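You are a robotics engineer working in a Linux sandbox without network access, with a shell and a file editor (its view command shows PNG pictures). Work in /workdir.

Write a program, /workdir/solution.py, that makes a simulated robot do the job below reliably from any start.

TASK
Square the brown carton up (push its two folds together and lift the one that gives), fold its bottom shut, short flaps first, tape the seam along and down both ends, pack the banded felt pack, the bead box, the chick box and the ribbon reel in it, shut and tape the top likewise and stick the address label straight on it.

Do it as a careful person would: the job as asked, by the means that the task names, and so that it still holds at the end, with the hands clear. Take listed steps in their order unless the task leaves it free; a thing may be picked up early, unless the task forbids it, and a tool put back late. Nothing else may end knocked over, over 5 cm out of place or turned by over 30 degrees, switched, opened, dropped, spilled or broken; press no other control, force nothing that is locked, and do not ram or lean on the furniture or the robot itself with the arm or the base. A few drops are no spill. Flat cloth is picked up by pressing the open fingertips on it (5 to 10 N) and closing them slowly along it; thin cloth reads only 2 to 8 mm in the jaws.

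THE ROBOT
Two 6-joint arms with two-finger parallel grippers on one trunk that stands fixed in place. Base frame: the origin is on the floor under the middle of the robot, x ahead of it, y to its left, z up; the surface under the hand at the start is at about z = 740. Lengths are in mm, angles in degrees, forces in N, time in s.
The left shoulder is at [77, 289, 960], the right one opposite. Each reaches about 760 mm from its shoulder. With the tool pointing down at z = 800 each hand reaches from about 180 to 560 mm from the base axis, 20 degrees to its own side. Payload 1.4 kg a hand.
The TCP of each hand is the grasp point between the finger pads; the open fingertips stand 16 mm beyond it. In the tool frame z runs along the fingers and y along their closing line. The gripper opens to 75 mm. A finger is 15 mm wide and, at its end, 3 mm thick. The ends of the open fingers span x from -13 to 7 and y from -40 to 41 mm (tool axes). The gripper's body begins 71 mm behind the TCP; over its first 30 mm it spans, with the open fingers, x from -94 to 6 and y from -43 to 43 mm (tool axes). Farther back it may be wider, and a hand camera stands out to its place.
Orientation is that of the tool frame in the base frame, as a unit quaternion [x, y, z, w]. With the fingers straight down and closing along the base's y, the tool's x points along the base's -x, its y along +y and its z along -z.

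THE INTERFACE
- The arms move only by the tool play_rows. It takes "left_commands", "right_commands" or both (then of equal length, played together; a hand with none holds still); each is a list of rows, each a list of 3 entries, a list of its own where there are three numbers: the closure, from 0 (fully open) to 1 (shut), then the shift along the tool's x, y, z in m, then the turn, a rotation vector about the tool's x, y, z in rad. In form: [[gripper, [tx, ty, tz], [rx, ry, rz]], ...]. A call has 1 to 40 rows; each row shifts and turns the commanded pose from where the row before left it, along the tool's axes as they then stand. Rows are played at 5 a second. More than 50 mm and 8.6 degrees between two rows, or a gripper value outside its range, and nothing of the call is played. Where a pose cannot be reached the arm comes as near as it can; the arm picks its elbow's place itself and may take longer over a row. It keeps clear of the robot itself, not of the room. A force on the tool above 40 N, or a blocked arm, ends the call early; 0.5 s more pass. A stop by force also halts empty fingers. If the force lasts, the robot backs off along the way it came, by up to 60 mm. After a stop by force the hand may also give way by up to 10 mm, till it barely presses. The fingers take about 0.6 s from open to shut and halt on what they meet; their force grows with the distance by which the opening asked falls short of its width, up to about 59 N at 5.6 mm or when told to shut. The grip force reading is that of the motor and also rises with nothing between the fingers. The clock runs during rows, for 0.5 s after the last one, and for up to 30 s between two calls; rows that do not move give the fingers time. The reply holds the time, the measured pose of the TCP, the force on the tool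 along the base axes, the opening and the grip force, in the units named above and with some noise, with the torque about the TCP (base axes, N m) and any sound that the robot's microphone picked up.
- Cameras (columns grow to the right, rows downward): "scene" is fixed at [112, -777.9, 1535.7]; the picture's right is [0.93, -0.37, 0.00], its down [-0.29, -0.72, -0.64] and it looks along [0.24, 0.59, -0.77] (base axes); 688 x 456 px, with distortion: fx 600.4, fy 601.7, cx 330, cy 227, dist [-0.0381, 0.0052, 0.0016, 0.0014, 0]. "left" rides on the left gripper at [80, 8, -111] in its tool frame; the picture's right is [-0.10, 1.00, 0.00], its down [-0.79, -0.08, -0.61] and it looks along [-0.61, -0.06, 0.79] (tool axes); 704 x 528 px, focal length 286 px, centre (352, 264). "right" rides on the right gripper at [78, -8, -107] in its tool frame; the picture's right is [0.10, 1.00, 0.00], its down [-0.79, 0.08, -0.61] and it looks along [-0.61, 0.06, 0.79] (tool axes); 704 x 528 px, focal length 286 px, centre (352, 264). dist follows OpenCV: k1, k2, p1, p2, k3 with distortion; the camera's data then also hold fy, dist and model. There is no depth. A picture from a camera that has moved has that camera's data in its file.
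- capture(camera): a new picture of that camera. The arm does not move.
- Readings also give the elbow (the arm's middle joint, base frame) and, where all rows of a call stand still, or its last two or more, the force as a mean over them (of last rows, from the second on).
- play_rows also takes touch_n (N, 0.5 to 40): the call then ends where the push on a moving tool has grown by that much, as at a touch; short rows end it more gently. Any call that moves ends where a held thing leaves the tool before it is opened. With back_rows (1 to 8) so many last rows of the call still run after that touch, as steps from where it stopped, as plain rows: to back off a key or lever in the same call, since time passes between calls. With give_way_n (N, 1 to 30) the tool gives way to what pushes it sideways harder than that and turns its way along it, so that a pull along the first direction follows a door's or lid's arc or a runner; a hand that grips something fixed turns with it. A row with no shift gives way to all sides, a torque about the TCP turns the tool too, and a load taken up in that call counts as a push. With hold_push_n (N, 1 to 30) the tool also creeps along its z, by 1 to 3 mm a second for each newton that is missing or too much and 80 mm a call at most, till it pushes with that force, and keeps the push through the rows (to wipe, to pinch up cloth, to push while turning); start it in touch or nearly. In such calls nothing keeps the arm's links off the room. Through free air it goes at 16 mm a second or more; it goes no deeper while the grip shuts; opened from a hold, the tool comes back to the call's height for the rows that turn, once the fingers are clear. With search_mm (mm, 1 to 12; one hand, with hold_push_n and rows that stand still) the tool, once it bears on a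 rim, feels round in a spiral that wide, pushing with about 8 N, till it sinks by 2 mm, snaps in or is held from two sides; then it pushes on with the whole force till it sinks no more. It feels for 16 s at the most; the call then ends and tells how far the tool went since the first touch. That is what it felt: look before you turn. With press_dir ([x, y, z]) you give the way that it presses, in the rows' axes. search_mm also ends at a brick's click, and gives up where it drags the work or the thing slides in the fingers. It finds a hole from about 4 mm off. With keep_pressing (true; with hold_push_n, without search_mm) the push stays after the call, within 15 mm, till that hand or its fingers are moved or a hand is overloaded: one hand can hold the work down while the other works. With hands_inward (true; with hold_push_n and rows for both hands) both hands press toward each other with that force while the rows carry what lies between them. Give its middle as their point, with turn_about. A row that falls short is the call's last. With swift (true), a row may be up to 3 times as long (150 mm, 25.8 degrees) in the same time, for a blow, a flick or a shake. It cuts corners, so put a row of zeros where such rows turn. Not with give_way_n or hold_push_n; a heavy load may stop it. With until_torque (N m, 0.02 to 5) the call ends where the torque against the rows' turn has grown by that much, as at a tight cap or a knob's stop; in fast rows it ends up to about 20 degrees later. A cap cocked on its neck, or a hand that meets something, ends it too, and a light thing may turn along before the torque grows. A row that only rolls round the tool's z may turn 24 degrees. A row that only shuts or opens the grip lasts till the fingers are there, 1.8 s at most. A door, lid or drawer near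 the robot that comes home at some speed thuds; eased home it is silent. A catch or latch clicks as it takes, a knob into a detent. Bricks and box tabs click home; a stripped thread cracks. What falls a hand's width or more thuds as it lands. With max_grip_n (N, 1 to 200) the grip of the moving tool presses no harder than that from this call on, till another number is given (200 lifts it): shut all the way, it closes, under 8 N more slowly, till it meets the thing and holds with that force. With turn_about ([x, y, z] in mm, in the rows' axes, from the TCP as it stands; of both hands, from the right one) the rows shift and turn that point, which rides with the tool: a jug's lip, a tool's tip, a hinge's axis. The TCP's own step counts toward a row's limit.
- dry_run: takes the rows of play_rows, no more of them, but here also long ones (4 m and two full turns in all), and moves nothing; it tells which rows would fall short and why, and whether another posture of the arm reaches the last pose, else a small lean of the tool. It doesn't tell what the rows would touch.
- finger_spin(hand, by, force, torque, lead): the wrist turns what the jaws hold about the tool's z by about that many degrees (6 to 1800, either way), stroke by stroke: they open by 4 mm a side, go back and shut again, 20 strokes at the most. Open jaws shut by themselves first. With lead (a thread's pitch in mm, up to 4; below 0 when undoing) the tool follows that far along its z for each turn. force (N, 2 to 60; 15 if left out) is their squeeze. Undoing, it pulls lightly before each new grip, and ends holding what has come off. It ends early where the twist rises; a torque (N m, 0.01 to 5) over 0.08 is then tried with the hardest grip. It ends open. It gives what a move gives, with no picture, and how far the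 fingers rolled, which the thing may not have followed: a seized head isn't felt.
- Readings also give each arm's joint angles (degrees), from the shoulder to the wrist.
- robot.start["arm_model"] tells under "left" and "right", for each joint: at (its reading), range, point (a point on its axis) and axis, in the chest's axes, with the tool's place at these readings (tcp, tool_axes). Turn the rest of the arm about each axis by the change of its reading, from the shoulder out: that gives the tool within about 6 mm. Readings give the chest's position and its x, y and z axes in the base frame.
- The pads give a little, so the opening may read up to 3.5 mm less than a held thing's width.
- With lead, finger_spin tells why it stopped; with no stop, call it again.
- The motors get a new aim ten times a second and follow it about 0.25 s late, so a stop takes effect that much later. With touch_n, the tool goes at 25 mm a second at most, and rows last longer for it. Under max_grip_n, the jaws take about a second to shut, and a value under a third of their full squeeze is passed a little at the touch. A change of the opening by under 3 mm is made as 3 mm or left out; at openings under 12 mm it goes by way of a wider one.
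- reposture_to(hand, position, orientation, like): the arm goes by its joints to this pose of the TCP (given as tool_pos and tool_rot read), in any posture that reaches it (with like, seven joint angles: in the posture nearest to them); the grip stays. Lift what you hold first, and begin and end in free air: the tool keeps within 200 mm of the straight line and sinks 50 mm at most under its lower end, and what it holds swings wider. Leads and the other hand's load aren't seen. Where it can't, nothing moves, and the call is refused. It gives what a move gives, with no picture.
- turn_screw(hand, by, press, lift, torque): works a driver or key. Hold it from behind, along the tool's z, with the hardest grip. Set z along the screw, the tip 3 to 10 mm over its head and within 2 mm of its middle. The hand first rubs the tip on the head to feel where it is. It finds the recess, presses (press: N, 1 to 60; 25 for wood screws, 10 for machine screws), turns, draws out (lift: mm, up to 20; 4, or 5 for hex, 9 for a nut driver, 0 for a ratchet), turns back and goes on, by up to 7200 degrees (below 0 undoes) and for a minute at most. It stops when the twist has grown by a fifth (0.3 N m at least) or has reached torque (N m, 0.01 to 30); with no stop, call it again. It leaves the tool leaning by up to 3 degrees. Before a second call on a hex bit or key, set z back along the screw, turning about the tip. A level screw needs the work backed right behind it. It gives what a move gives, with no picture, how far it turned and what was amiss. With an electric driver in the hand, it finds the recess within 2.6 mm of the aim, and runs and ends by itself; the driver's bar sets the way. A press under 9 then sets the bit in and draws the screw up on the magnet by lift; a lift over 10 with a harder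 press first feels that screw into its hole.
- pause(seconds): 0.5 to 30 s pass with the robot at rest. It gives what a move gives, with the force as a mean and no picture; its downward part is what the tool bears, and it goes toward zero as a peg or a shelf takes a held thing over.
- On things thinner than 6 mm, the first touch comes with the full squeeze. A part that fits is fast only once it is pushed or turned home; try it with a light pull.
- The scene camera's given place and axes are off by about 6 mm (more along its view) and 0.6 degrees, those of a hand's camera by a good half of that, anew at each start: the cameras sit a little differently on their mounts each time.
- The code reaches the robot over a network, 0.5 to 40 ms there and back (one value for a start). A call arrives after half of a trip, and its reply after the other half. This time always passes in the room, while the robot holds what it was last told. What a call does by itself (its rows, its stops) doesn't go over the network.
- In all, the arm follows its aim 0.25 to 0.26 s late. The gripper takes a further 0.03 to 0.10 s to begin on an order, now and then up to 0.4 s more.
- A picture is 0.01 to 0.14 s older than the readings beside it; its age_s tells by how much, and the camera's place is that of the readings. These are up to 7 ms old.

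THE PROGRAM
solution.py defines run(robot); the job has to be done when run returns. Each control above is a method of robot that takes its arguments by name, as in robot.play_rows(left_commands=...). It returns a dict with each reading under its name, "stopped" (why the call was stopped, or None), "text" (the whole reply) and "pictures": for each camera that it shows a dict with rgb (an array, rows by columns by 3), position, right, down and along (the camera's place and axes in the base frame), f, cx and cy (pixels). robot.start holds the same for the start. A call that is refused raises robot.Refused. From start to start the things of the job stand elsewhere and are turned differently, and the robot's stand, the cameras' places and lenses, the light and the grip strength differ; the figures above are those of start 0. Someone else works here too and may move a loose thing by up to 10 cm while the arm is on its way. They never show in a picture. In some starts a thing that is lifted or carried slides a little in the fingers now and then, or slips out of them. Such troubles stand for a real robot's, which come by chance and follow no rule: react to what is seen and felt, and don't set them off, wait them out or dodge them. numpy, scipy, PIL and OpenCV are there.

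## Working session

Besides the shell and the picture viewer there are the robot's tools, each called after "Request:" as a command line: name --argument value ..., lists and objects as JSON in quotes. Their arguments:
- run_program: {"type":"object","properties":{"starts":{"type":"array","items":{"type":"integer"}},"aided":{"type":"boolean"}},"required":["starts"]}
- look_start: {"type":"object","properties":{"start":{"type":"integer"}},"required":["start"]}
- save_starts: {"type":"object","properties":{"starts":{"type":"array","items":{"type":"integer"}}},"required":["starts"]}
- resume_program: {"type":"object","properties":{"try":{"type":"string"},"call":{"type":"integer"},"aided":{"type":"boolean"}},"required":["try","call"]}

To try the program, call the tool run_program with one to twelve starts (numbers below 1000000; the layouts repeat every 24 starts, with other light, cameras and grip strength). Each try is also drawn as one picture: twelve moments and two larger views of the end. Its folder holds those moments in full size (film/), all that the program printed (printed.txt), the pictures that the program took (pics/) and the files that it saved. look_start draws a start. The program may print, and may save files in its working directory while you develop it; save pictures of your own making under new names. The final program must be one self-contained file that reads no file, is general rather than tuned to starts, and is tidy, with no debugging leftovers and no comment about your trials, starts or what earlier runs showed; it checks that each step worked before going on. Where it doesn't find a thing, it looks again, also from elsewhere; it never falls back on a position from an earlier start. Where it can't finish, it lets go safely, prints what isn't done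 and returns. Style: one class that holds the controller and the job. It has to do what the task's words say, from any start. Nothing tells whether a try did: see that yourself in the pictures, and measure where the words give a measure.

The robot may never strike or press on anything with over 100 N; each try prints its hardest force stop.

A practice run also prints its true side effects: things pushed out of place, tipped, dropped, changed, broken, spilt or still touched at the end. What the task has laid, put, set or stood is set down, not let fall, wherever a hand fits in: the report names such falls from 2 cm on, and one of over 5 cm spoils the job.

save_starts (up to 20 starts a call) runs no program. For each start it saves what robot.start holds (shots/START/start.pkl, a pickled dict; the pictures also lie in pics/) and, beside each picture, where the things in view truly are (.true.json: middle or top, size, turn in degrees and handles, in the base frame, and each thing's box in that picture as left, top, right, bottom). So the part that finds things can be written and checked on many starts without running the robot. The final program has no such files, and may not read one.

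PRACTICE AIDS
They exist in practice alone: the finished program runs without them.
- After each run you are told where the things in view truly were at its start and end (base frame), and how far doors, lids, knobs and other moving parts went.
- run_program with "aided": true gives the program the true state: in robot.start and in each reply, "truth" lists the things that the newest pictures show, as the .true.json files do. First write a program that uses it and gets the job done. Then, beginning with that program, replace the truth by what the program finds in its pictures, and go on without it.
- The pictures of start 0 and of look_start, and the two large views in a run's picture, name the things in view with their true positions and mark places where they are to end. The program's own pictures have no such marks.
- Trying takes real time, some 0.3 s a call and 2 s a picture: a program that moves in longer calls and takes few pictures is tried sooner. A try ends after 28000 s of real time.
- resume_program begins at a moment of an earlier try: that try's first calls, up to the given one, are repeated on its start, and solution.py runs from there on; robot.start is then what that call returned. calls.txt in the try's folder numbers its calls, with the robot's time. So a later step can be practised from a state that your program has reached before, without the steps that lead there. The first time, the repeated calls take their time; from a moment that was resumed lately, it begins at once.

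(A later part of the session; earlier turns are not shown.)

```bash
cd /workdir && cat > tg.py <<'E'
"tg.py RUN START a b hand name: tool vs a thing, call by call"
import sys; sys.path.insert(0,'/workdir')
from x3 import *
r,k,a,b=map(int,sys.argv[1:5]); h=sys.argv[5]; nm=sys.argv[6]
for c in range(a,b+1):
    try: st=load_state(r,c,k)
    except Exception as e: continue
    g=Dev(None,None,at=1); g.__dict__.update(st); rd=g.reading
    t=[t for n,t in g.T.items() if nm in n][0]
    if c==a: C,B=A(*t['centre']),turn(Z,t['yaw'])
    p,R=g.pose(h,None,TIP)
    print(c,'%.0f'%rd['t'],'tip',f0(B.T@(p-C)),'z',f2(B.T@R[:,2]),'y',f2(B.T@R[:,1]),'F',f0(B.T@g.push(h,TIP)),'w %.1f f %.1f'%(rd[h+'_grip_width'],rd[h+'_grip_force']),'thing',f0(B.T@(A(*t['centre'])-C)),'%.0f'%t['yaw'],f0(t['size']),rd.get('heard') or '',(rd.get('stopped') or '')[:40])
E
python3 tg.py 115 51 266 276 left felt; python3 tg.py 115 15 51 60 right felt;  python3 tg.py 115 15 51 60 left felt; grep -n -E 'felt|== step (9|10)' runs/115_start62/log.txt | cut -c1-200; sed -n 265,275p runs/115_start51/calls.txt | cut -c1-200
```

```text
266 583 tip [11 7 79] z [-0.01 0.00 -1.00] y [0.00 1.00 0.00] F [1 0 1] w 75.1 f 0.1 thing [0 0 0] 85 [111 53 26]  
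267 583 tip [11 7 79] z [-0.01 0.00 -1.00] y [0.00 1.00 0.00] F [0 0 0] w 75.1 f 0.1 thing [0 0 0] 85 [111 53 26]  
268 584 tip [13 6 81] z [-0.00 0.00 -1.00] y [-0.00 1.00 0.00] F [0 -0 -0] w 75.1 f 0.0 thing [0 0 0] 85 [111 53 26]  
269 585 tip [13 -0 42] z [-0.01 -0.01 -1.00] y [-0.00 1.00 -0.01] F [-0 -0 -1] w 75.1 f 0.1 thing [-3 10 0] 85 [111 53 26]  
270 586 tip [14 0 10] z [-0.01 -0.01 -1.00] y [-0.00 1.00 -0.01] F [-1 -1 -7] w 75.1 f 0.0 thing [-17 60 -2] 88 [111 53 26]  
271 587 tip [13 1 7] z [-0.00 -0.00 -1.00] y [-0.00 1.00 -0.00] F [-1 -1 -5] w 75.1 f 0.0 thing [-17 60 -3] 88 [111 53 26]  
272 593 tip [16 3 -8] z [0.00 0.01 -1.00] y [-0.00 1.00 0.01] F [2 1 10] w 0.0 f 22.6 thing [-17 30 13] 92 [111 53 26]  
273 594 tip [16 3 -8] z [0.01 0.01 -1.00] y [-0.00 1.00 0.01] F [2 1 10] w 74.5 f 0.0 thing [-20 54 16] 102 [111 53 26]  
274 596 tip [15 2 63] z [0.01 0.02 -1.00] y [-0.00 1.00 0.02] F [2 1 11] w 74.5 f 0.1 thing [-17 47 13] 103 [111 53 26]  
275 596 tip [16 2 49] z [0.01 0.03 -1.00] y [-0.00 1.00 0.03] F [2 1 9] w 74.5 f 0.0 thing [-17 47 13] 103 [111 53 26]  
276 597 tip [17 2 49] z [0.01 0.03 -1.00] y [-0.01 1.00 0.03] F [2 1 8] w 74.5 f 0.2 thing [-17 47 13] 103 [111 53 26]  
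51 94 tip [-108 166 87] z [-0.33 -0.08 -0.94] y [0.24 -0.97 0.00] F [0 0 0] w 61.8 f 0.0 thing [0 0 0] 160 [111 53 26]  
52 95 tip [-108 160 89] z [-0.33 -0.09 -0.94] y [0.25 -0.97 0.00] F [-0 0 0] w 61.8 f 0.1 thing [0 0 0] 160 [111 53 26]  
53 96 tip [-114 158 50] z [-0.33 -0.08 -0.94] y [0.24 -0.97 -0.00] F [-0 -0 -0] w 61.8 f 0.1 thing [0 0 0] 160 [111 53 26]  
54 98 tip [-119 155 11] z [-0.33 -0.08 -0.94] y [0.24 -0.97 -0.00] F [-1 -0 -1] w 61.8 f 0.1 thing [0 0 0] 160 [111 53 26]  
55 98 tip [-123 157 8] z [-0.34 -0.08 -0.94] y [0.24 -0.97 -0.00] F [0 0 1] w 61.8 f 0.1 thing [0 0 0] 160 [111 53 26]  
56 100 tip [-123 157 8] z [-0.34 -0.08 -0.94] y [0.24 -0.97 -0.00] F [0 0 0] w 39.0 f 16.4 thing [0 0 0] 160 [111 53 26]  
57 102 tip [-110 165 84] z [-0.32 -0.07 -0.94] y [0.24 -0.97 -0.01] F [0 -0 1] w 39.0 f 17.5 thing [0 0 0] 160 [111 53 26]  
58 104 tip [136 66 75] z [-0.32 -0.11 -0.94] y [0.35 -0.94 -0.01] F [-0 -0 1] w 39.0 f 17.6 thing [0 0 0] 160 [111 53 26]  
59 105 tip [133 66 33] z [-0.32 -0.13 -0.94] y [0.34 -0.94 0.01] F [-0 -0 -2] w 39.0 f 16.6 thing [0 0 0] 160 [111 53 26]  
60 106 tip [132 65 11] z [-0.33 -0.12 -0.94] y [0.34 -0.94 0.01] F [-0 -0 -1] w 39.0 f 17.3 thing [0 0 0] 160 [111 53 26]  
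51 94 tip [277 -272 282] z [-0.39 -0.31 -0.87] y [0.60 -0.80 0.01] F [-0 0 -0] w 75.0 f 0.1 thing [0 0 0] 160 [111 53 26]  
52 95 tip [277 -272 282] z [-0.39 -0.31 -0.87] y [0.60 -0.80 0.01] F [-0 0 -0] w 75.0 f 0.0 thing [0 0 0] 160 [111 53 26]  
53 96 tip [277 -272 282] z [-0.40 -0.31 -0.86] y [0.60 -0.80 0.01] F [-0 0 -0] w 75.0 f 0.2 thing [0 0 0] 160 [111 53 26]  
54 98 tip [277 -272 282] z [-0.40 -0.31 -0.86] y [0.60 -0.80 0.01] F [-0 0 -0] w 75.0 f 0.0 thing [0 0 0] 160 [111 53 26]  
55 98 tip [277 -272 282] z [-0.40 -0.31 -0.86] y [0.60 -0.80 0.01] F [-0 0 -0] w 75.0 f 0.0 thing [0 0 0] 160 [111 53 26]  
56 100 tip [277 -272 282] z [-0.40 -0.31 -0.86] y [0.60 -0.80 0.01] F [-0 0 -0] w 75.0 f 0.1 thing [0 0 0] 160 [111 53 26]  
57 102 tip [277 -272 282] z [-0.40 -0.31 -0.86] y [0.60 -0.80 0.01] F [-0 0 -0] w 75.0 f 0.1 thing [0 0 0] 160 [111 53 26]  
58 104 tip [277 -272 282] z [-0.40 -0.31 -0.86] y [0.60 -0.80 0.01] F [-0 0 -0] w 75.0 f 0.1 thing [0 0 0] 160 [111 53 26]  
59 105 tip [277 -272 282] z [-0.40 -0.31 -0.86] y [0.60 -0.80 0.01] F [-0 0 -0] w 75.0 f 0.2 thing [0 0 0] 160 [111 53 26]  
60 106 tip [277 -272 282] z [-0.40 -0.31 -0.86] y [0.60 -0.80 0.01] F [-0 0 -0] w 75.0 f 0.0 thing [0 0 0] 160 [111 53 26]  
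1: 38  56.9 survey flat 0.96 [450 -243 -95]; gun 0.97 [669 -693 6]; feeder 0.69 [668 18 -89]; ribbon 0.97 [366 105 8]; felt 0.98 [543 19 94]; bead 0.59 [581 132 199]; chick 0.82 [465 117 9];
6: 52  95.0    fit felt pack 1 x1 0.97 [543 19 94] d [0 0 0]
7:Trouble while trying to move the felt pack out of the way: the fingers missed the felt pack.
9: 67 118.0    fit felt pack 1 x1 0.97 [549 19 95] d [6 -0 1]
52:265 538.9 == step 9 stand it top up cpu 3
53:268 545.6    fit felt pack 1 x1 0.97 [381 191 0] d [1 1 0]
54:283 572.8    fit felt pack 1 x1 0.95 [401 -39 30] d [1 1 0]
56:301 597.9 inside felt pack True
57:301 597.9 felt [2 38 20] 1; bead [86 427 14] 32; chick [-25 387 17] 21; ribbon [-119 355 12] 159;
58:301 597.9 == step 10 pack the felt pack cpu 3
63:337 649.1 felt [2 38 20] 1; bead [5 39 47] -0; chick [-25 387 17] 21; ribbon [-119 355 12] 159;
69:373 704.2 felt [2 38 20] 1; bead [5 39 47] -0; chick [2 -40 25] 180; ribbon [-119 355 12] 159;
77:390 741.7 felt [2 38 20] 1; bead [5 39 47] -0; chick [2 -40 25] 180; ribbon [-98 261 12] 157;
85:416 775.8 felt [2 38 20] 1; bead [5 39 47] -0; chick [2 -40 25] 180; ribbon [4 -34 54] 99;
265 580.0 s play_rows
266 583.0 s play_rows
267 583.0 s capture
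268 584.0 s play_rows
269 585.1 s play_rows
270 586.4 s play_rows
271 587.1 s play_rows
272 592.9 s play_rows
273 594.2 s play_rows
274 595.5 s play_rows
275 596.4 s play_rows
```

```bash
cd /workdir && ls runs/115_start51/pics | wc -l; ls runs/115_start51/pics | sed -n 1,12p; cat src/28_sight.py | sed -n 1,135p
```

```text
328
000_left.json
000_left.png
000_right.json
000_right.png
000_scene.json
000_scene.png
003_right.json
003_right.png
006_right.json
006_right.png
008_right.json
008_right.png


# What the things look like: hue and saturation from and to, and the most brightness beside the table's.
COLOURS = {"carton": (22, 40, 0.27, 0.8, 2), "gun": (-10, 12, 0.42, 1, 2), "feeder": (200, 225, 0.09, 0.32, 0.62),
           "felt pack": (312, 348, 0.2, 0.6, 2), "bead box": (205, 222, 0.4, 1, 2), "chick box": (40, 60, 0.5, 1, 2),
           "ribbon reel": (115, 160, 0.3, 1, 2)}
FEEDER, LABEL, LABEL_PLACE = vec(59.5, 54.2, 35.6), vec(38, 57, 0.1), vec(0, -30, 75)
# The panels of the flat carton: middle, slope, half length and half width.
FLAT = ((0, 0, 1.9, 0, 112, 48), (0, 0, 1.9, 0, 106.5, 124.4), (-36, 0, 7.9, 2, 76, 45), (-35, 0, 7.9, 2, 71.3, 121.2),
        (151, 0, 10.6, 0, 111, 48), (150, 0, 10.6, 0, 106.7, 124.4), (186, 0, 4.4, 2, 76, 45), (185, 0, 4.4, 2, 71.3, 121.2))
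OPEN_TIPS = np.array([(5.5, -39.1, 15), (5.5, 39.1, 15)], float)
TURNS = {"flat carton": range(-180, 0, 10), "gun": range(-180, 180, 8), "feeder": range(-130, -49, 10), "ribbon reel": (0,),
         **dict.fromkeys(("felt pack", "bead box", "chick box"), range(0, 180, 15))}
FAIR_MATCH, GOOD_MATCH, SURE_MATCH = 0.5, 0.8, 0.93
SHIFTS = [70 * heading(deg) for deg in range(0, 360, 60)] + [25 * Z, -25 * Z]
GATES = (24, 16, 10, 6, 4, 2.5, 1.5, 1.5)
CAMERA, SIGHT = vec(80, 0, -111), unit(vec(-0.3, 0, 1))
MAP_STEP = 4.0
MAP = np.stack(np.meshgrid(np.arange(60, 760, MAP_STEP), np.arange(-740, 460, MAP_STEP), TABLE, indexing="ij"), -1)[:, :, 0]

# How far the errors of an arm (joints, base, camera's place, camera's turn) may lie from none, and from the calibrated ones.
UNKNOWN = vec(0.6, 0.6, 0.7, 3, 2, 2.5, 12, 4, 5, 4, 3, 5, 0.3, 0.3, 0.3)
SLACK = np.repeat([0.3, 2, 0.01, 0.01], [6, 3, 3, 3])

# Joint angles from which the hands look over the table, and which together show the errors of the joints.
SURVEY = {"left": ((22, 0, 108, 78, 87, 22), (1, 25, 78, 76, 78, 1), (14, 35, 72, 52, 90, 14), (29, 15, 125, 11, 40, 106),
                   (37, 49, 42, 75, 38, -12), (64, 52, 45, 68, 112, -41), (52, 32, 96, 6, 107, -71),
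                   (22, 12, 121, 30, 37, -97), (58, -20, 156, -11, 102, -46)),
          "right": ((0, -4, 112, 79, 90, 0), (-32, 37, 64, 78, 82, -33), (-31, 19, 101, 67, 43, -85),
                    (7, -29, 165, -7, 106, -88), (66, 26, 109, 77, 138, -83), (31, 34, 64, 78, 83, 31),
                    (64, -5, 123, 42, 126, 89), (-22, 34, 97, 63, 44, 80), (-17, -76, 139, 64, 86, -39))}


def placed(blocks, centre, axes):
    return [(centre + axes @ middle, axes @ own, half) for middle, own, half in blocks]


def disc(centre, radius, half_height):
    return [(centre, turn(Z, deg), vec(1.017 * radius * cos(15), 1.017 * radius * sin(15), half_height)) for deg in range(0, 180, 30)]


def panels(skew, upper, lower):
    """Blocks for the walls and flaps of a carton, about its middle; the flaps' angles come in the order of FLAPS."""
    across, blocks = heading(90 - skew), []
    for (axis, sign), up, down in zip(FLAPS.values(), upper, lower):
        out = sign * (np.cross(across, Z), Y)[axis]
        middle = sign * (HALF_LENGTH * X, HALF_WIDTH * across)[axis] + out * CARD / 2
        half, height = ((HALF_WIDTH, SHORT_CREASE), (HALF_LENGTH, HALF_HEIGHT))[axis]
        blocks.append((middle, frame(Z, out), vec(CARD / 2, half, height)))
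        for end, deg in ((1, up), (-1, down)):
            way = end * cos(deg) * Z - sin(deg) * out
            blocks.append((middle + end * height * Z + way * FLAP / 2, frame(way, cos(deg) * out + end * sin(deg) * Z),
                           vec(CARD / 2, half - 3.3, FLAP / 2)))
    return blocks


def looks(name):
    """Blocks for the coloured parts of a thing that keeps its shape, about the point on the table that tells its place."""
    if name == "gun":
        return disc(ROLL + (GUN_HEIGHT + 23.5) * Z, 36.8, 3) + [(vec(-227.3, 31, GUN_HEIGHT), np.eye(3), vec(65.3, 10, 15.6))]
    if name == "flat carton":
        return [(vec(*middle), turn(Y, -slope), vec(half_length, half_width, 1.9)) for *middle, slope, half_length, half_width in FLAT]
    if name == "felt pack":
        return [(vec(37.5 * side, 0, 24.2), np.eye(3), vec(17.5, 26.1, 2)) for side in (1, -1)]
    half = GOODS.get(name, FEEDER)
    return disc(half[2] * Z, half[0] - 2, half[2] + 0.6) if half[0] == half[1] else [(half[2] * Z, np.eye(3), half)]


def on_table(place):
    """The pose that belongs to x, y and a turn."""
    return vec(*place[:2], TABLE), turn(Z, place[2])


def table_corner(top):
    """The table's near left corner in a map of its top; walls look like it, so its edges are taken where the floor shows."""
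    near = 100 - int(np.median(np.cumprod(top[100::-1, 110:200], 0).sum(0))) + 1
    left = 160 + int(np.median(np.cumprod(top[near + 8:near + 35, 160:], 1).sum(1))) - 1
    return MAP[near, left, :2]


def rigid_model(name, place, spread=(30, 30, 20)):
    """What fit needs to know of a thing that keeps its shape."""
    blocks = looks(name)
    return dict(colour=name.replace("flat ", ""), shape=lambda p: placed(blocks, *on_table(p)), guess=vec(*place), spread=vec(*spread))


def footprint(block):
    """A level block drawn out up and down without end."""
    centre, axes, half = block
    return centre, axes, np.where(np.abs(axes[2]) > 0.9, 2000, half)


def spots(block):
    """Points spread over a level block."""
    centre, axes, half = block
    x, y = combinations(np.linspace(-1, 1, 7), np.linspace(-1, 1, 5))
    return centre + times(x * half[0], axes[:, 0]) + times(y * half[1], axes[:, 1])


def patch(place, first, last, half_width):
    """A piece of the table and all above it, from first to last along the heading of a place."""
    origin, axes = on_table(place)
    return origin + axes[:, 0] * (first + last) / 2, axes, vec((last - first) / 2, half_width, 2000)


def between(start, goal, share, pivot=HALF_WIDTH * X):
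    """The place of a thing on its way to another, as it turns about a point of its own: the flat carton's middle."""
    first, last = (place[:2] + (turn(Z, place[2]) @ pivot)[:2] for place in (start, goal))
    azimuth = start[2] + share * (goal[2] - start[2])
    return vec(*first + share * (last - first) - (turn(Z, azimuth) @ pivot)[:2], azimuth)


def bulk(name, place):
    """The blocks that the arms have to keep clear of, for a thing at a place."""
    origin, axes = on_table(place)
    if name == "gun":
        return gun_blocks(lying_gun(place))
    if name == "feeder":
        return {name: (origin + FEEDER[2] * Z, axes, FEEDER), "feeder label": (origin + axes @ LABEL_PLACE, axes, LABEL)}
    if name == "flat carton":
        return {"carton": (origin + axes @ vec(HALF_WIDTH, 0, 6), axes, vec(186, 124, 6))}
    return {name: (origin + GOODS[name][2] * Z, axes, GOODS[name])}


def carton_model(box, angles):
    """What fit needs to know of the opened carton; its angles are its skew and those of its upper and lower flaps."""
    centre, axes = box
    loose = np.r_[1 if min(angles[1:5]) > 85 or min(angles[5:]) > 85 else 10, np.where(angles[1:] > 85, 0.01, 5 + angles[1:] / 4)]
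    return dict(colour="carton", guess=np.r_[centre[:2], 0, angles], spread=np.r_[25, 25, 12, loose],
                shape=lambda p: placed(panels(p[3], p[4:8], p[8:]), vec(*p[:2], centre[2]), turn(Z, p[2]) @ axes))


def ray_gaps(origins, directions, blocks):
    """The angle (rad) by which each ray misses the blocks; it is negative for a ray that hits."""
    middle, axes, half = (np.array(part) for part in zip(*blocks))
```

```bash
cd /workdir && cat runs/115_start51/pics/006_right.json; cat vw.py; ls runs/115_start51/pics | grep png | tr '\n' ' ' | cut -c1-1500; sed -n 135,229p src/28_sight.py
```

```text
{"position": [308.1, -530.2, 1040.8], "right": [-0.1194, 0.9885, 0.0927], "down": [0.7272, 0.0234, 0.6861], "along": [0.6761, 0.1494, -0.7216], "f": 286.0, "cx": 352.0, "cy": 264.0, "age_s": 0.018}"vw.py RUN START call call ... : sheet of views with the present models drawn"
import sys; sys.path.insert(0,'/workdir')
from per import *
d=glob.glob('/workdir/runs/%03d_start%s'%(int(sys.argv[1]),sys.argv[2]))[0]; I=[]
for c in sys.argv[3:]:
    c,*names=c.split(':'); c=int(c)
    D=pickle.load(open(d+'/v%03d.pkl'%c,'rb')); k=min(int(os.path.basename(f)[:-3]) for f in glob.glob(d+'/state/*.pk') if int(os.path.basename(f)[:-3])>=c+bool(names)*2 or f==max(glob.glob(d+'/state/*.pk'),key=lambda f:int(os.path.basename(f)[:-3])))
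    g=Dev(None,None,at=1); g.__dict__.update(pickle.load(open(d+'/state/%d.pk'%k,'rb'))); v=View(D['hand'],D['q'],D['pic'],g.white[D['hand']])
    M={n.replace('_',' '):g.model(n.replace('_',' ')) for n in names}; im=draw(g,v,M,{n:(m['guess'],) for n,m in M.items()}); cv2.putText(im,str(c),(5,25),0,.8,(0,255,255),2); I.append(im)
sheet(I,min(len(I),3),scale=1 if len(I)<3 else .75)
000_left.png 000_right.png 000_scene.png 003_right.png 006_right.png 008_right.png 011_right.png 013_right.png 016_right.png 018_right.png 021_right.png 024_right.png 027_left.png 030_left.png 032_left.png 034_left.png 037_left.png 039_left.png 042_left.png 044_left.png 047_left.png 051_right.png 061_right.png 065_left.png 082_left.png 083_right.png 088_left.png 089_right.png 092_left.png 093_right.png 098_left.png 099_right.png 102_left.png 103_right.png 108_left.png 109_right.png 111_left.png 112_right.png 132_left.png 133_right.png 137_left.png 145_left.png 146_right.png 149_left.png 150_right.png 164_left.png 165_right.png 168_left.png 169_right.png 181_left.png 182_right.png 184_left.png 185_right.png 206_left.png 207_right.png 210_right.png 215_right.png 218_right.png 220_left.png 228_right.png 281_left.png 282_right.png 284_left.png 285_right.png 290_left.png 291_right.png 294_right.png 302_left.png 303_right.png 306_left.png 317_left.png 318_right.png 322_right.png 324_right.png 326_left.png 327_right.png 329_left.png 330_right.png 333_right.png 335_right.png 337_right.png 339_right.png 342_right.png 344_right.png 347_left.png 349_left.png 351_left.png 353_left.png 355_left.png 357_left.png 359_left.png 361_left.png 363_left.png 368_left.png 369_right.png 372_right.png 374_right.png 376_left.png 377_right.png 379_left.png 380_right.png 383_right.png 385_right.png 387_right.png 390_right.png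 392_right.png 394_right.png 397_left.png 399_left.png 401_left.png 403_left.pn
    middle, axes, half = (np.array(part) for part in zip(*blocks))
    start = origins @ axes - middle[:, None] @ axes
    way, half = directions @ axes, half[:, None]
    one, two = [1, 2, 0], [2, 0, 1]
    beyond = np.abs(np.cross(start, way)) - half[..., one] * np.abs(way[..., two]) - half[..., two] * np.abs(way[..., one])
    return ((beyond / np.sqrt(1.0001 - way ** 2)).max(-1) / np.maximum(-(start * way).sum(-1), 80)).min(0)


class View:
    """A picture of a hand's camera, with the joint readings at which it was taken."""

    def __init__(self, hand, q, picture, white):
        self.hand, self.q, self.focal, self.middle = hand, q, picture["f"], vec(picture["cx"], picture["cy"]) - 0.5
        position, tool = forward(hand, q)[:2]
        self.mount = tool.T @ (picture["position"] - position), tool.T @ frame(picture["along"], picture["right"])
        self.edges = {}
        self.rgb = np.float32(picture["rgb"] / white)
        self.hue, self.saturation, self.value = cv2.split(cv2.cvtColor(cv2.GaussianBlur(self.rgb, (0, 0), 1.1), cv2.COLOR_RGB2HSV))

    def camera(self, error):
        """The camera's true place and axes, given the errors of the joints, of the arm's base and of the mount."""
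        position, tool = forward(self.hand, self.q + offsets(self.q, error))[:2]
        twist = Rotation.from_rotvec(error[12:], degrees=True).as_matrix()
        return position + error[6:9] + tool @ (self.mount[0] + error[9:12]), tool @ twist @ self.mount[1]

    def pixels(self, points, error):
        origin, axes = self.camera(error)
        local = (points - origin) @ axes
        return self.middle + self.focal * local[..., :2] / np.maximum(local[..., 2:], 1)

    def mask(self, colour):
        first, last, pale, strong, bright = COLOURS[colour]
        mask = ((self.hue - first) % 360 < last - first) & (pale < self.saturation) & (self.saturation < strong)
        return cv2.morphologyEx(np.uint8(mask & (0.07 < self.value) & (self.value < bright)), cv2.MORPH_OPEN, np.ones((3, 3)))

    def patches(self, colour):
        """The mask of a colour, with printed fields and other gaps filled in."""
        mask = self.mask(colour)
        for contour in cv2.findContours(cv2.morphologyEx(mask, cv2.MORPH_CLOSE, np.ones((5, 5))), cv2.RETR_EXTERNAL, cv2.CHAIN_APPROX_SIMPLE)[0]:
            cv2.fillConvexPoly(mask, cv2.convexHull(contour), 1)
        return mask

    def hidden(self):
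        """Where the picture shows the robot's dark parts."""
        return np.uint8((self.value < 0.52) & (self.saturation < 0.14))

    @staticmethod
    def sample(image, pixels):
        pixels = np.float32(pixels)
        return cv2.remap(np.float32(image), pixels[..., 0], pixels[..., 1], cv2.INTER_LINEAR, borderValue=(np.nan,) * 3)

    def rays(self, pixels):
        return unit(np.column_stack([(pixels - self.middle) / self.focal, np.ones(len(pixels))]))

    def outline(self, colour):
        if colour not in self.edges:
            self.edges[colour] = self.trace(colour)
        return self.edges[colour]

    def trace(self, colour):
        """Rays, in the camera's axes, to the edge of what has a colour where nothing dark lies beyond, and just outside it."""
        contours = [c[:, 0] for c in cv2.findContours(self.mask(colour), cv2.RETR_EXTERNAL, cv2.CHAIN_APPROX_NONE)[0] if len(c) > 24]
        if not contours:
            return np.zeros((2, 0, 3))
        points = np.vstack([c[::3] for c in contours])
        tangent = np.vstack([(np.roll(c, -3, 0) - np.roll(c, 3, 0))[::3] for c in contours]) + 1e-6
        out = unit(tangent[:, ::-1] * vec(-1, 1))
        across = points[:, None] + out[:, None] * np.arange(-3, 4.1, 0.5)[:, None]
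        colours = self.sample(self.rgb, across)
        step = colours[:, :2].mean(1) - colours[:, -2:].mean(1)
        inside = ((colours - colours[:, -2:].mean(1, keepdims=True)) * step[:, None]).sum(-1) / ((step ** 2).sum(-1)[:, None] + 1e-6)
        points = points + out * (np.clip(inside, 0, 1).sum(1, keepdims=True) / 2 - 2.85)
        good = (self.sample(self.value, across)[:, -1] > 0.5) & (np.linalg.norm(step, axis=1) > 0.15)
        return np.array([self.rays(points[good]), self.rays(points[good] + out[good])])


def fingertip_hint(views):
    """A function that tells how far the open fingertips, as one hand's views show them, lie from where its errors put them."""
    view, found = views[0], []
    position, tool = forward(view.hand, view.q + offsets(view.q, np.zeros(15)))[:2]
    image = np.percentile([other.value + other.saturation for other in views], 75, axis=0)
    for tip in OPEN_TIPS:
        end, shaft = view.pixels(position + np.array([tip, tip - vec(2, -np.sign(tip[1]), 10)]) @ tool.T, np.zeros(15))
        pixels = end + np.stack(np.meshgrid(*[np.arange(-24, 24, 0.25)] * 2), -1)
        window = view.sample(image, pixels)
        parts = cv2.connectedComponents(np.uint8(window < np.percentile(window, (4, 70)).mean()))[1]
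        finger = pixels[parts == np.bincount(parts[-1])[1:].argmax() + 1]
        reach = finger @ unit(end - shaft)
        found.append(finger[reach > reach.max() - 2].mean(0))

    def hint(errors):
        mount = np.r_[np.zeros(9), errors[view.hand][9:]]
        return (view.pixels(position + OPEN_TIPS @ tool.T, mount) - found).ravel() / 0.8

    return hint
```

```bash
cd /workdir && cat tl.py; python3 tl.py 115 56 553 575 | cut -c1-200
```

```text
"tl.py RUN START a b : left tip in the true label's frame"
import sys; sys.path.insert(0,'/workdir')
from x3 import *
r,k,a,b=map(int,sys.argv[1:5])
for c in range(a,b+1):
    try: st=load_state(r,c,k)
    except Exception as e: continue
    g=Dev(None,None,at=1); g.__dict__.update(st); rd=g.reading
    o,B=on_table(g.places['feeder']); o=o+B@LABEL_PLACE; p,R=g.pose('left',None,TIP); t=g.T.get('address label')
    print(c,'%.0f'%rd['t'],f1(B.T@(p-o)),'z',f2(B.T@R[:,2]),'y',f2(B.T@R[:,1]),'F',f1(B.T@g.push('left',TIP)),'w%.1f g%.0f'%(rd['left_grip_width'],rd['left_grip_force']),f1(g.error['left'][:9]-g.calibration['left'][:9]) if c==a else '',t['centre'],t['yaw'],rd.get('heard') or '')
553 1039 [-3.4 -91.5 58.2] z [-0.00 0.77 -0.64] y [0.00 -0.64 -0.77] F [-0.1 -0.2 0.3] w34.1 g0 [0.0 0.0 0.0 0.0 0.0 0.0 0.0 0.0 0.0] [562.0, 138.0, 815.0] -115.0 
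554 1040 [2.1 -96.0 52.3] z [0.01 0.76 -0.65] y [0.01 -0.65 -0.76] F [-0.8 -2.4 2.3] w34.1 g0  [562.0, 138.0, 815.0] -115.0 
555 1042 [1.2 -64.2 18.4] z [0.00 0.77 -0.64] y [-0.00 -0.64 -0.77] F [0.6 3.3 -2.5] w34.1 g0  [562.0, 138.0, 815.0] -115.0 
556 1043 [2.1 -44.6 1.2] z [0.00 0.77 -0.64] y [-0.00 -0.64 -0.77] F [0.3 1.6 -1.3] w34.1 g0  [562.0, 138.0, 815.0] -115.0 
557 1044 [0.6 -43.1 0.3] z [0.00 0.77 -0.64] y [0.00 -0.64 -0.77] F [0.0 0.0 -0.1] w34.1 g0  [562.0, 138.0, 815.0] -115.0 
558 1045 [-3.4 -38.4 9.4] z [-0.01 0.79 -0.61] y [-0.00 -0.61 -0.79] F [0.7 1.4 -2.6] w0.0 g45  [566.0, 135.0, 815.0] -120.0 
559 1049 [-0.8 -104.7 111.9] z [-0.00 0.77 -0.63] y [0.00 -0.63 -0.77] F [-0.2 -1.9 0.8] w0.0 g44  [566.0, 135.0, 815.0] -120.0 
560 1052 [305.6 -14.2 142.5] z [0.15 0.85 -0.50] y [-0.08 -0.49 -0.87] F [-0.9 -1.7 1.2] w0.0 g45  [566.0, 135.0, 815.0] -120.0 
561 1052 [305.6 -14.2 142.5] z [0.15 0.85 -0.50] y [-0.08 -0.49 -0.87] F [-0.3 -0.5 0.3] w0.0 g45  [566.0, 135.0, 815.0] -120.0 
562 1054 [308.7 -18.2 107.7] z [0.16 0.86 -0.49] y [-0.08 -0.48 -0.87] F [0.2 0.8 -0.6] w0.0 g45  [566.0, 135.0, 815.0] -120.0 
563 1054 [308.4 -19.4 104.6] z [0.16 0.86 -0.49] y [-0.09 -0.49 -0.87] F [-0.0 0.2 -0.3] w0.0 g45  [566.0, 135.0, 815.0] -120.0 
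564 1058 [302.8 -46.5 42.7] z [0.15 0.85 -0.50] y [-0.08 -0.49 -0.87] F [1.8 3.7 -2.3] w0.0 g45  [566.0, 135.0, 815.0] -120.0 
565 1060 [302.8 -46.6 42.7] z [0.15 0.85 -0.50] y [-0.08 -0.49 -0.87] F [1.8 3.8 -2.3] w0.0 g44  [566.0, 135.0, 815.0] -120.0 
566 1067 [302.9 -46.9 42.4] z [0.15 0.85 -0.50] y [-0.08 -0.49 -0.87] F [1.8 3.8 -2.4] w0.0 g45  [566.0, 135.0, 815.0] -120.0 
567 1068 [302.8 -46.7 42.2] z [0.15 0.85 -0.50] y [-0.08 -0.49 -0.87] F [1.7 3.6 -2.2] w13.9 g0  [566.0, 135.0, 815.0] -120.0 
568 1072 [294.2 -103.5 83.2] z [0.16 0.85 -0.50] y [-0.09 -0.49 -0.87] F [-2.4 -4.6 2.5] w13.9 g0  [566.0, 135.0, 815.0] -120.0 
569 1074 [294.3 -103.6 83.2] z [0.16 0.85 -0.50] y [-0.09 -0.49 -0.87] F [-2.3 -4.5 2.4] w13.9 g0  [566.0, 135.0, 815.0] -120.0 
570 1077 [-154.3 -305.2 218.2] z [-0.39 0.33 -0.86] y [-0.70 -0.72 0.05] F [1.6 -1.1 3.7] w13.9 g0  [566.0, 135.0, 815.0] -120.0 
571 1078 [-154.3 -306.0 218.8] z [-0.39 0.32 -0.86] y [-0.70 -0.72 0.05] F [1.4 -1.0 3.3] w13.9 g0  [566.0, 135.0, 815.0] -120.0 
573 1089 [-154.6 -306.0 219.3] z [-0.39 0.32 -0.86] y [-0.70 -0.72 0.05] F [1.3 -0.9 3.1] w13.9 g0  [566.0, 135.0, 815.0] -120.0 
574 1091 [-154.4 -306.2 219.5] z [-0.39 0.32 -0.86] y [-0.70 -0.72 0.05] F [1.2 -0.8 3.0] w13.9 g0  [566.0, 135.0, 815.0] -120.0 
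```

```bash
cd /workdir && cat > lq.py <<'E'
"lq.py RUN: the label pinch in every try"
import sys; sys.path.insert(0,'/workdir')
from x3 import *
import re
for d in sorted(glob.glob('/workdir/runs/%s_start*'%sys.argv[1])):
    m=re.search(r'(\d+) +[\d.]+ == step 19',open(d+'/log.txt').read())
    if not m: continue
    prev=None; n=0
    for c in range(int(m.group(1)),int(m.group(1))+40):
        try: st=pickle.load(open(d+'/state/%d.pk'%c,'rb'))
        except Exception: continue
        g=Dev(None,None,at=1); g.__dict__.update(st); rd=g.reading
        o,B=on_table(g.places['feeder']); o=o+B@LABEL_PLACE; p,R=g.pose('left',None,TIP); t=g.T.get('address label')
        if prev is not None and prev[1]>25 and rd['left_grip_width']<2:
            print(d[-8:],c,'tip',f1(prev[0]),'->',f1(B.T@(p-o)),'pitch %.0f sw %.0f'%(-np.degrees(np.arcsin(R[2,2])),arctan((B.T@R[:,2])[0],(B.T@R[:,2])[1])),'label',f1(prev[2]),'->',f1(B.T@(A(*t['centre'])-o)),'%.0f'%(t['yaw']-g.places['feeder'][2]),'err',f1(g.error['left'][6:9]-g.calibration['left'][6:9])); n+=1
            if n>1: break
        prev=B.T@(p-o),rd['left_grip_width'],B.T@(A(*t['centre'])-o)
E
python3 lq.py 115; python3 lq.py 114; python3 lq.py 113
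```

```text
_start15 611 tip [-0.8 -43.5 -1.6] -> [1.1 -38.8 10.1] pitch 29 sw -0 label [2.4 -1.6 0.0] -> [5.9 1.2 9.0] -1 err [-0.2 0.2 0.2]
_start55 519 tip [-0.0 -43.6 -1.6] -> [1.5 -40.1 6.7] pitch 29 sw 0 label [-3.2 -3.3 0.0] -> [-1.2 -0.2 9.0] -0 err [-0.3 0.2 -0.1]
_start56 558 tip [0.6 -43.1 0.3] -> [-3.4 -38.4 9.4] pitch 38 sw -1 label [5.7 11.1 0.0] -> [6.7 16.0 0.0] -5 err [0.7 0.1 -0.6]
_start57 575 tip [-0.5 -42.6 -0.7] -> [1.8 -34.9 15.5] pitch 37 sw 0 label [6.8 -0.8 0.0] -> [6.0 9.2 12.0] 2 err [0.2 0.2 -0.3]
_start59 587 tip [1.3 -44.7 -1.2] -> [0.2 -40.1 8.7] pitch 28 sw -0 label [18.9 5.1 0.0] -> [18.8 8.1 12.0] -1 err [-0.4 0.1 0.3]
_start60 633 tip [0.0 -42.7 -1.4] -> [5.2 -38.1 15.2] pitch 35 sw 25 label [4.6 -3.9 0.0] -> [9.8 2.0 11.0] -1 err [0.3 0.6 -0.1]
_start61 518 tip [0.7 -44.0 -1.3] -> [3.0 -37.9 14.9] pitch 37 sw 0 label [3.4 0.9 0.0] -> [3.4 8.9 11.0] 2 err [-0.0 0.2 -0.5]
_start62 566 tip [1.6 -42.4 0.2] -> [1.6 -39.5 8.3] pitch 28 sw 12 label [9.8 -1.2 0.0] -> [9.8 1.8 9.0] -1 err [-0.0 0.0 -0.3]
_start65 542 tip [-0.7 -41.2 0.2] -> [1.5 -39.2 7.7] pitch 28 sw 11 label [-4.9 -14.6 0.0] -> [-2.7 -12.3 9.0] -1 err [0.3 -0.0 -0.5]
```

```bash
cd /workdir && grep -E 'feeder|step 19' runs/115_start56/log.txt | cut -c1-200 | head -8; for k in 59 65 57; do grep -E 'fit feeder' runs/115_start$k/log.txt | cut -c1-200 | head -2; grep -o 'feeder [0-9.]* \[[^]]*\]' runs/115_start$k/log.txt | head -1; done; ls runs/115_start56/v55*; python3 - <<'E'
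import sys; sys.path.insert(0,'/workdir')
from x3 import *
for k in (56,59,65,57,15,55,60,61,62):
    st=load_state(115,38,k); print(k,f0(st['places']['feeder']),f0(on_table(st['places']['feeder'])[0]+on_table(st['places']['feeder'])[1]@LABEL_PLACE),st['T']['address label']['centre'],st['T']['address label']['yaw'])
print(list(st['T']))
E
```

```text
 38  57.3 survey flat 0.98 [386 -251 -116]; gun 0.98 [607 -603 8]; feeder 0.83 [583 136 -115]; ribbon 0.96 [294 -34 -3]; felt 0.98 [279 217 166]; bead 0.93 [240 65 119]; chick 0.77 [436 67 238];
550 1033.7 == step 19 put the tape gun back cpu 1
553 1038.8    fit feeder 1 x1 0.96 [582 135 -115] d [-2 -0 0]
590 1118.1    fit feeder 1 x1 0.95 [581 136 -115] d [-1 1 0]
627 1198.0    fit feeder 1 x1 0.90 [581 137 -114] d [-0 0 0]
664 1277.7    fit feeder 1 x1 0.86 [580 137 -114] d [-0 0 -0]
701 1356.8    fit feeder 1 x1 0.91 [580 137 -114] d [-0 0 0]
582 1133.3    fit feeder 1 x1 0.97 [679 162 -92] d [1 -0 -0]
feeder 0.76 [679 163 -91]
537 1013.6    fit feeder 1 x1 0.95 [632 175 -64] d [-1 0 -0]
feeder 0.73 [633 175 -64]
570 1106.3    fit feeder 1 x1 0.89 [588 170 -100] d [-0 -1 0]
feeder 0.64 [588 171 -101]
runs/115_start56/v550.pkl
runs/115_start56/v553.pkl
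56 [583 136 -115] [556 148 815] [562.0, 138.0, 815.0] -115.0
59 [679 163 -91] [649 163 815] [654.0, 144.0, 815.0] -93.0
65 [633 175 -64] [606 162 815] [590.0, 160.0, 815.0] -64.0
57 [588 171 -101] [559 176 815] [556.0, 169.0, 815.0] -101.0
15 [683 37 -103] [654 44 815] [652.0, 41.0, 815.0] -103.0
55 [662 34 -92] [632 35 815] [630.0, 37.0, 815.0] -92.0
60 [501 32 -89] [471 31 815] [467.0, 25.0, 815.0] -89.0
61 [567 159 -89] [537 159 815] [538.0, 155.0, 815.0] -90.0
62 [668 18 -89] [638 17 815] [638.0, 5.0, 815.0] -90.0
['brown carton', 'banded felt pack', 'brown carton inside', 'bead box', 'chick box', 'ribbon reel', 'address label', 'brown carton left bottom flap', 'brown carton front bottom flap', 'brown carton left wall', 'brown carton back bottom flap', 'brown carton left top flap', 'brown carton back wall', 'brown carton front top flap', 'brown carton back top flap', 'label feeder', 'red tape gun', 'brown carton right wall', 'brown carton right bottom flap']
```

```bash
cd /workdir && python3 - <<'E'
import sys; sys.path.insert(0,'/workdir')
from x3 import *
for d in sorted(glob.glob('/workdir/runs/11[2345]_start*')):
    try: st=pickle.load(open(d+'/state/38.pk','rb'))
    except Exception: continue
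    if 'feeder' not in st['places'] or 'label feeder' not in st['T']: continue
    f=st['T']['label feeder']; l=st['T']['address label']; B=turn(Z,f['yaw'])
    print(d[-11:],'est-true',f0((B.T@(A(*st['places']['feeder'][:2],0)-A(*f['centre'])))[:2]),'%.0f'%(st['places']['feeder'][2]-f['yaw']),'label on feeder',f0(B.T@(A(*l['centre'])-A(*f['centre'][:2],740))),'%.0f'%(l['yaw']-f['yaw']),f['size'],l.get('size'))
E
python3 vw.py 115 56 553:feeder
```

```text
115_start15 est-true [-3 5] 0 label on feeder [-0 -26 75] 0 [120.0, 118.0, 75.0] [76.0, 114.0, 0.0]
115_start51 est-true [-6 1] 0 label on feeder [-0 -26 75] 0 [120.0, 118.0, 75.0] [76.0, 114.0, 0.0]
115_start55 est-true [2 7] 0 label on feeder [-0 -26 75] 0 [120.0, 118.0, 75.0] [76.0, 114.0, 0.0]
115_start56 est-true [-7 -6] 0 label on feeder [0 -26 75] 0 [120.0, 118.0, 75.0] [76.0, 114.0, 0.0]
115_start57 est-true [-8 5] 0 label on feeder [0 -26 75] 0 [120.0, 118.0, 75.0] [76.0, 114.0, 0.0]
115_start58 est-true [-7 6] 1 label on feeder [-0 -26 75] 0 [120.0, 118.0, 75.0] [76.0, 114.0, 0.0]
115_start59 est-true [-19 -2] 2 label on feeder [0 -26 75] 0 [120.0, 118.0, 75.0] [76.0, 114.0, 0.0]
115_start60 est-true [-7 9] 0 label on feeder [-0 -26 75] 0 [120.0, 118.0, 75.0] [76.0, 114.0, 0.0]
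115_start61 est-true [-4 3] 1 label on feeder [-0 -26 75] 0 [120.0, 118.0, 75.0] [76.0, 114.0, 0.0]
115_start62 est-true [-13 4] 1 label on feeder [-0 -26 75] 0 [120.0, 118.0, 75.0] [76.0, 114.0, 0.0]
115_start65 est-true [6 19] -0 label on feeder [1 -26 75] 0 [120.0, 118.0, 75.0] [76.0, 114.0, 0.0]
115_start66 est-true [0 1] 0 label on feeder [-1 -26 75] 0 [120.0, 118.0, 75.0] [76.0, 114.0, 0.0]
```

View /workdir/v/o.png

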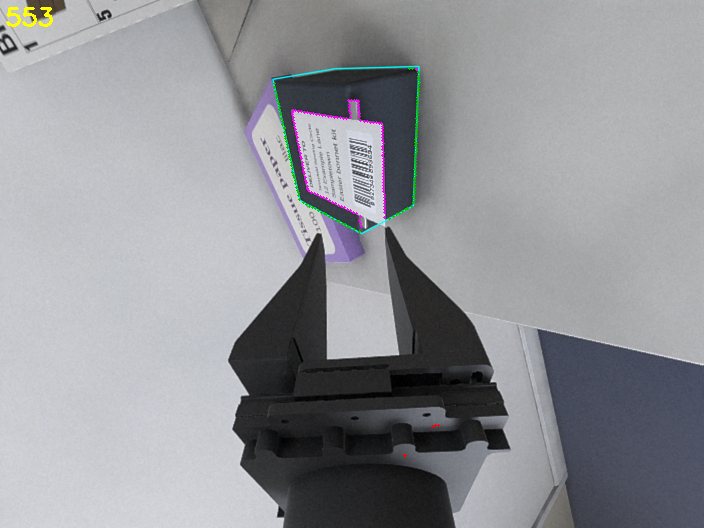

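```bash
cd /workdir && cat ed.py; grep -n -E 'FLAP_TORQUE|^def first_way|ATTEMPTS|ARMS_APART =|PARKED =' src/*.py | head; sed -n '/^def first_way/,/^$/p' src/10_geometry.py; cat /tmp/m1.py; cat tp.py; grep -n -E 'Trouble|== step' runs/115_start66/log.txt | cut -c1-150
```

```text
def sub(f,*pairs):
    f='/workdir/src/'+[n for n in sorted(__import__('os').listdir('/workdir/src')) if n.startswith(str(f))][0] if isinstance(f,int) else f
    s=open(f).read()
    for a,b in zip(pairs[::2],pairs[1::2]):
        assert a in s,(f,a); s=s.replace(a,b)
    open(f,'w').write(s)
def cut(f,a,b,new):
    f='/workdir/src/'+[n for n in sorted(__import__('os').listdir('/workdir/src')) if n.startswith(str(f))][0] if isinstance(f,int) else f
    s=open(f).read(); i=s.index(a); j=s.index(b,i+1) if b else len(s); open(f,'w').write(s[:i]+new+s[j:])
src/10_geometry.py:26:PARKED = np.array([-20.0, -10.0, 100.0, 60.0, 90.0, 0.0])
src/10_geometry.py:28:ARMS_APART = 30.0
src/10_geometry.py:30:ATTEMPTS = 5
src/10_geometry.py:41:CARD, FLAP, FLAP_TORQUE = 3.5, 76.0, 380.0
src/10_geometry.py:113:def first_way(planner, options):
src/60_fold.py:59:        down = [(deg, radius, np.clip((deg - min(rests.values())) / 19, 0, 1) * FLAP_TORQUE / radius) for deg, radius in steps]
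src/90_job.py:44:        for attempt in range(ATTEMPTS):
src/90_job.py:57:            raise Stuck(f"{ATTEMPTS} attempts to {what} have failed")
def first_way(planner, options):
    """What a planner gives for the first option for which it finds a way."""
    for option in options[:-1]:
        with suppress(NoWay):
            return planner(option)
    return planner(options[-1])

import sys; sys.path.insert(0,'/workdir')
from x3 import *
import dev
for k in map(int,sys.argv[1:]):
    g=Blind(k); L=[]; g.say=lambda *a:L.append(a); acts=[]
    def wrap(n,info):
        f=getattr(g,n)
        def w(*a): 
            r=f(*a); acts.append(info(*a)); return r
        setattr(g,n,w)
    wrap('move_thing',lambda n,p:n.split()[0]+f0(g.places[n])); wrap('note',lambda n,p:'flat'+f0(p) if n=='flat carton' else '')
    t=time.time()
    try: go(g); r='OK'
    except Exception as e: r='FAIL after step %s: %s %s'%(L[-1][1] if L else None,e,[f.name for f in traceback.extract_tb(e.__traceback__)][2:7])
    print(k,r,'W',g.work,' '.join(a for a in acts if a),'t %.0f cpu %.0f'%(g.reading['t'],time.time()-t))
"tp.py RUN START first last : roller and left tip, call by call"
import sys; sys.path.insert(0,'/workdir')
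from x3 import *
r,k,a,b=map(int,sys.argv[1:5])
for c in range(a,b+1):
    try: st=load_state(r,c,k)
    except Exception as e: continue
    g=Dev(None,None,at=1); g.__dict__.update(st)
    if c==a: C,B=g.box; B=B*A(-1,-1,1)
    p,R=g.pose('right',None,g.gun_in_hand[0]); G=B.T@R@g.gun_in_hand[1]
    l=g.pose('left',None,TIP)[0]; rd=g.reading
    print(c,'%.0f'%rd['t'],'roller',f0(B.T@(p-C)),'tau%.0f'%arctan(G[0,0],-G[2,0]),'lean%.0f'%arctan(G[1,0],-G[2,0]),'F',f0(B.T@g.push('right',g.gun_in_hand[0])),'m%.0f'%margin(g.aim['right']),'L',f0(B.T@(l-C)),f0(B.T@g.push('left',TIP)),'w%.1f'%rd['right_grip_width'],rd.get('heard') or '',(rd.get('stopped') or '')[:40])
2: 38  57.8 == step 0 find the things cpu 16
3: 38  57.8 == step 1 turn the tape gun to the hand cpu 0
15: 81 171.7 == step 2 square the carton up cpu 12
22: 92 198.1 == step 3 stand it bottom up cpu 5
28:108 227.8 == step 4 fold the bottom's short flaps cpu 9
32:123 273.8 == step 5 crease the bottom's short flaps cpu 5
36:144 315.3 == step 6 fold the bottom's long flaps cpu 4
42:Trouble while trying to tape the bottom: the tape gun ran off the seam.
50:Trouble while trying to tape the bottom: the hands find no way along the seam.
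55:Trouble while trying to tape the bottom: the hands find no way along the seam.
60:Trouble while trying to tape the bottom: the hands find no way along the seam.
65:Trouble while trying to tape the bottom: the hands find no way along the seam.
```

```bash
cd /workdir && python3 tp.py 115 66 152 182 | cut -c1-150; cat > tu.py <<'E'
"roller x at the end of tape_up in all passes"
import sys; sys.path.insert(0,'/workdir')
from x3 import *
for d in sorted(glob.glob('/workdir/runs/%s_start*'%sys.argv[1])):
    out=[]; prev=None
    for f in sorted(glob.glob(d+'/state/*.pk'),key=lambda f:int(os.path.basename(f)[:-3])):
        st=pickle.load(open(f,'rb'))
        if not(st['held']['right'] and st['held']['right'][0]=='gun' and st['box']): prev=None; continue
        g=Dev.__new__(Dev); g.__dict__.update(st); C,B=g.box; B=B*A(-1,-1,1)
        p=B.T@(g.pose('right',None,g.gun_in_hand[0])[0]-C); l=B.T@(g.pose('left',None,TIP)[0]-C); F=B.T@g.push('left',TIP)
        if prev and prev[1][2]<65 and l[2]>70 and prev[0][0]<0: out.append('%d roller%s L%s F%.0f'%(g.calls-1,f0(prev[0]),f0(prev[1]),prev[2][2]))
        prev=p,l,F
    print(d[-8:],' | '.join(out))
E
python3 tu.py 115
```

```text
152 328 roller [-408 260 -98] tau-90 lean-90 F [0 0 -0] m23 L [387 -328 166] [1 1 1] w21.9  
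153 331 roller [-400 262 -39] tau-83 lean-87 F [2 3 4] m23 L [387 -329 166] [1 1 1] w21.8  
154 331 roller [-400 262 -39] tau-83 lean-87 F [2 3 4] m23 L [387 -329 166] [1 1 1] w21.8  
155 334 roller [-400 263 -38] tau-83 lean-87 F [2 3 4] m23 L [3 -3 132] [-1 -0 -1] w21.8  
156 334 roller [-400 263 -38] tau-83 lean-87 F [2 3 4] m23 L [3 -3 132] [-0 -0 -0] w21.8  
157 336 roller [-401 262 -35] tau-84 lean-87 F [2 3 4] m23 L [-2 1 106] [-1 -0 -1] w21.8  
158 338 roller [-401 262 -35] tau-84 lean-87 F [2 3 4] m23 L [1 9 74] [0 -1 -5] w21.8  
159 340 roller [-401 262 -35] tau-84 lean-87 F [2 3 4] m23 L [5 11 57] [1 -2 -9] w21.8  
160 342 roller [-401 262 -35] tau-84 lean-87 F [2 3 4] m23 L [6 9 49] [-0 -2 -15] w21.8  
161 350 roller [-148 7 -8] tau-2 lean1 F [-1 0 5] m42 L [6 9 48] [0 -3 -15] w21.8  
162 351 roller [-143 5 -9] tau-2 lean1 F [-1 1 6] m43 L [6 9 48] [0 -3 -15] w21.8  
163 352 roller [-135 -1 -5] tau-2 lean0 F [-1 2 6] m44 L [6 9 48] [0 -3 -15] w21.8  
164 352 roller [-135 -1 -5] tau-2 lean0 F [-1 2 6] m44 L [6 9 48] [0 -3 -15] w21.8  
165 354 roller [-119 1 -3] tau-1 lean1 F [2 1 5] m42 L [7 9 48] [0 -3 -15] w21.8  
166 356 roller [-117 1 -3] tau-2 lean1 F [4 1 5] m40 L [7 9 48] [0 -3 -15] w21.8 rip 
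167 357 roller [-115 -0 -4] tau-2 lean0 F [5 1 6] m39 L [7 9 48] [0 -3 -15] w21.8  
168 358 roller [-116 1 8] tau-3 lean1 F [5 2 7] m39 L [7 9 48] [0 -3 -15] w21.8 rip 
169 360 roller [-117 -0 28] tau-3 lean0 F [4 3 8] m40 L [7 9 48] [0 -3 -15] w21.8 rip 
170 361 roller [-117 -1 44] tau-3 lean0 F [4 3 8] m40 L [7 9 48] [0 -3 -14] w21.8  
171 363 roller [-113 -2 53] tau-2 lean-0 F [1 2 6] m43 L [7 9 48] [0 -3 -15] w21.8  
172 364 roller [-116 -0 59] tau-2 lean0 F [-0 2 6] m44 L [7 9 48] [0 -3 -15] w21.8  
173 365 roller [-116 3 59] tau-2 lean1 F [-0 2 7] m45 L [7 9 48] [0 -3 -15] w21.8  
174 366 roller [-114 0 67] tau-4 lean0 F [1 0 5] m46 L [7 9 48] [0 -3 -14] w21.8  
175 367 roller [-114 -2 66] tau-4 lean-0 F [1 1 5] m46 L [7 9 48] [0 -3 -15] w21.8  
176 368 roller [-113 -1 61] tau-4 lean0 F [2 1 5] m46 L [7 9 47] [0 -3 -14] w21.8  
177 370 roller [-110 6 49] tau-4 lean2 F [4 2 3] m46 L [7 8 47] [0 -3 -14] w21.8  
178 372 roller [-108 5 48] tau-6 lean1 F [5 0 -2] m46 L [7 8 47] [0 -3 -14] w21.8  
179 373 roller [-105 2 47] tau-7 lean1 F [7 0 -3] m46 L [7 8 47] [0 -3 -14] w21.8  
180 376 roller [14 63 -5] tau14 lean14 F [-1 -0 5] m46 L [54 8 107] [1 -0 1] w21.8 snap 
181 380 roller [14 63 -5] tau14 lean14 F [-0 -0 5] m46 L [389 -330 169] [-0 1 -0] w21.8  
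182 382 roller [64 79 -14] tau8 lean16 F [-1 0 6] m51 L [390 -329 168] [0 1 -0] w21.8  
_start15 242 roller[-86 1 56] L[7 1 46] F-14 | 560 roller[-87 -0 57] L[8 1 46] F-15
_start51 212 roller[-89 0 58] L[9 -1 44] F-14
_start55 192 roller[-82 1 57] L[6 6 45] F-13 | 468 roller[-88 0 54] L[8 -1 45] F-14
_start56 208 roller[-87 -2 57] L[10 -3 44] F-14 | 506 roller[-91 -1 57] L[8 -1 44] F-15
_start57 162 roller[-133 1 -4] L[7 -2 45] F-15 | 219 roller[-88 -0 56] L[9 -1 45] F-14 | 524 roller[-88 1 55] L[8 -2 45] F-15
_start58 
_start59 228 roller[-87 0 60] L[10 1 43] F-14 | 536 roller[-88 -0 61] L[11 -0 42] F-14
_start60 235 roller[-116 -2 57] L[-2 -1 46] F-14 | 281 roller[-84 0 61] L[0 -1 46] F-12 | 582 roller[-84 1 59] L[10 -0 44] F-15
_start61 186 roller[-88 0 56] L[8 -1 44] F-14 | 467 roller[-89 0 55] L[9 -0 43] F-15
_start62 214 roller[-86 -0 58] L[8 0 45] F-14 | 515 roller[-84 -0 58] L[9 -1 45] F-16
_start65 208 roller[-88 1 59] L[8 -1 45] F-15 | 491 roller[-89 0 57] L[7 -1 45] F-14
_start66 179 roller[-105 2 47] L[7 8 47] F-14
```

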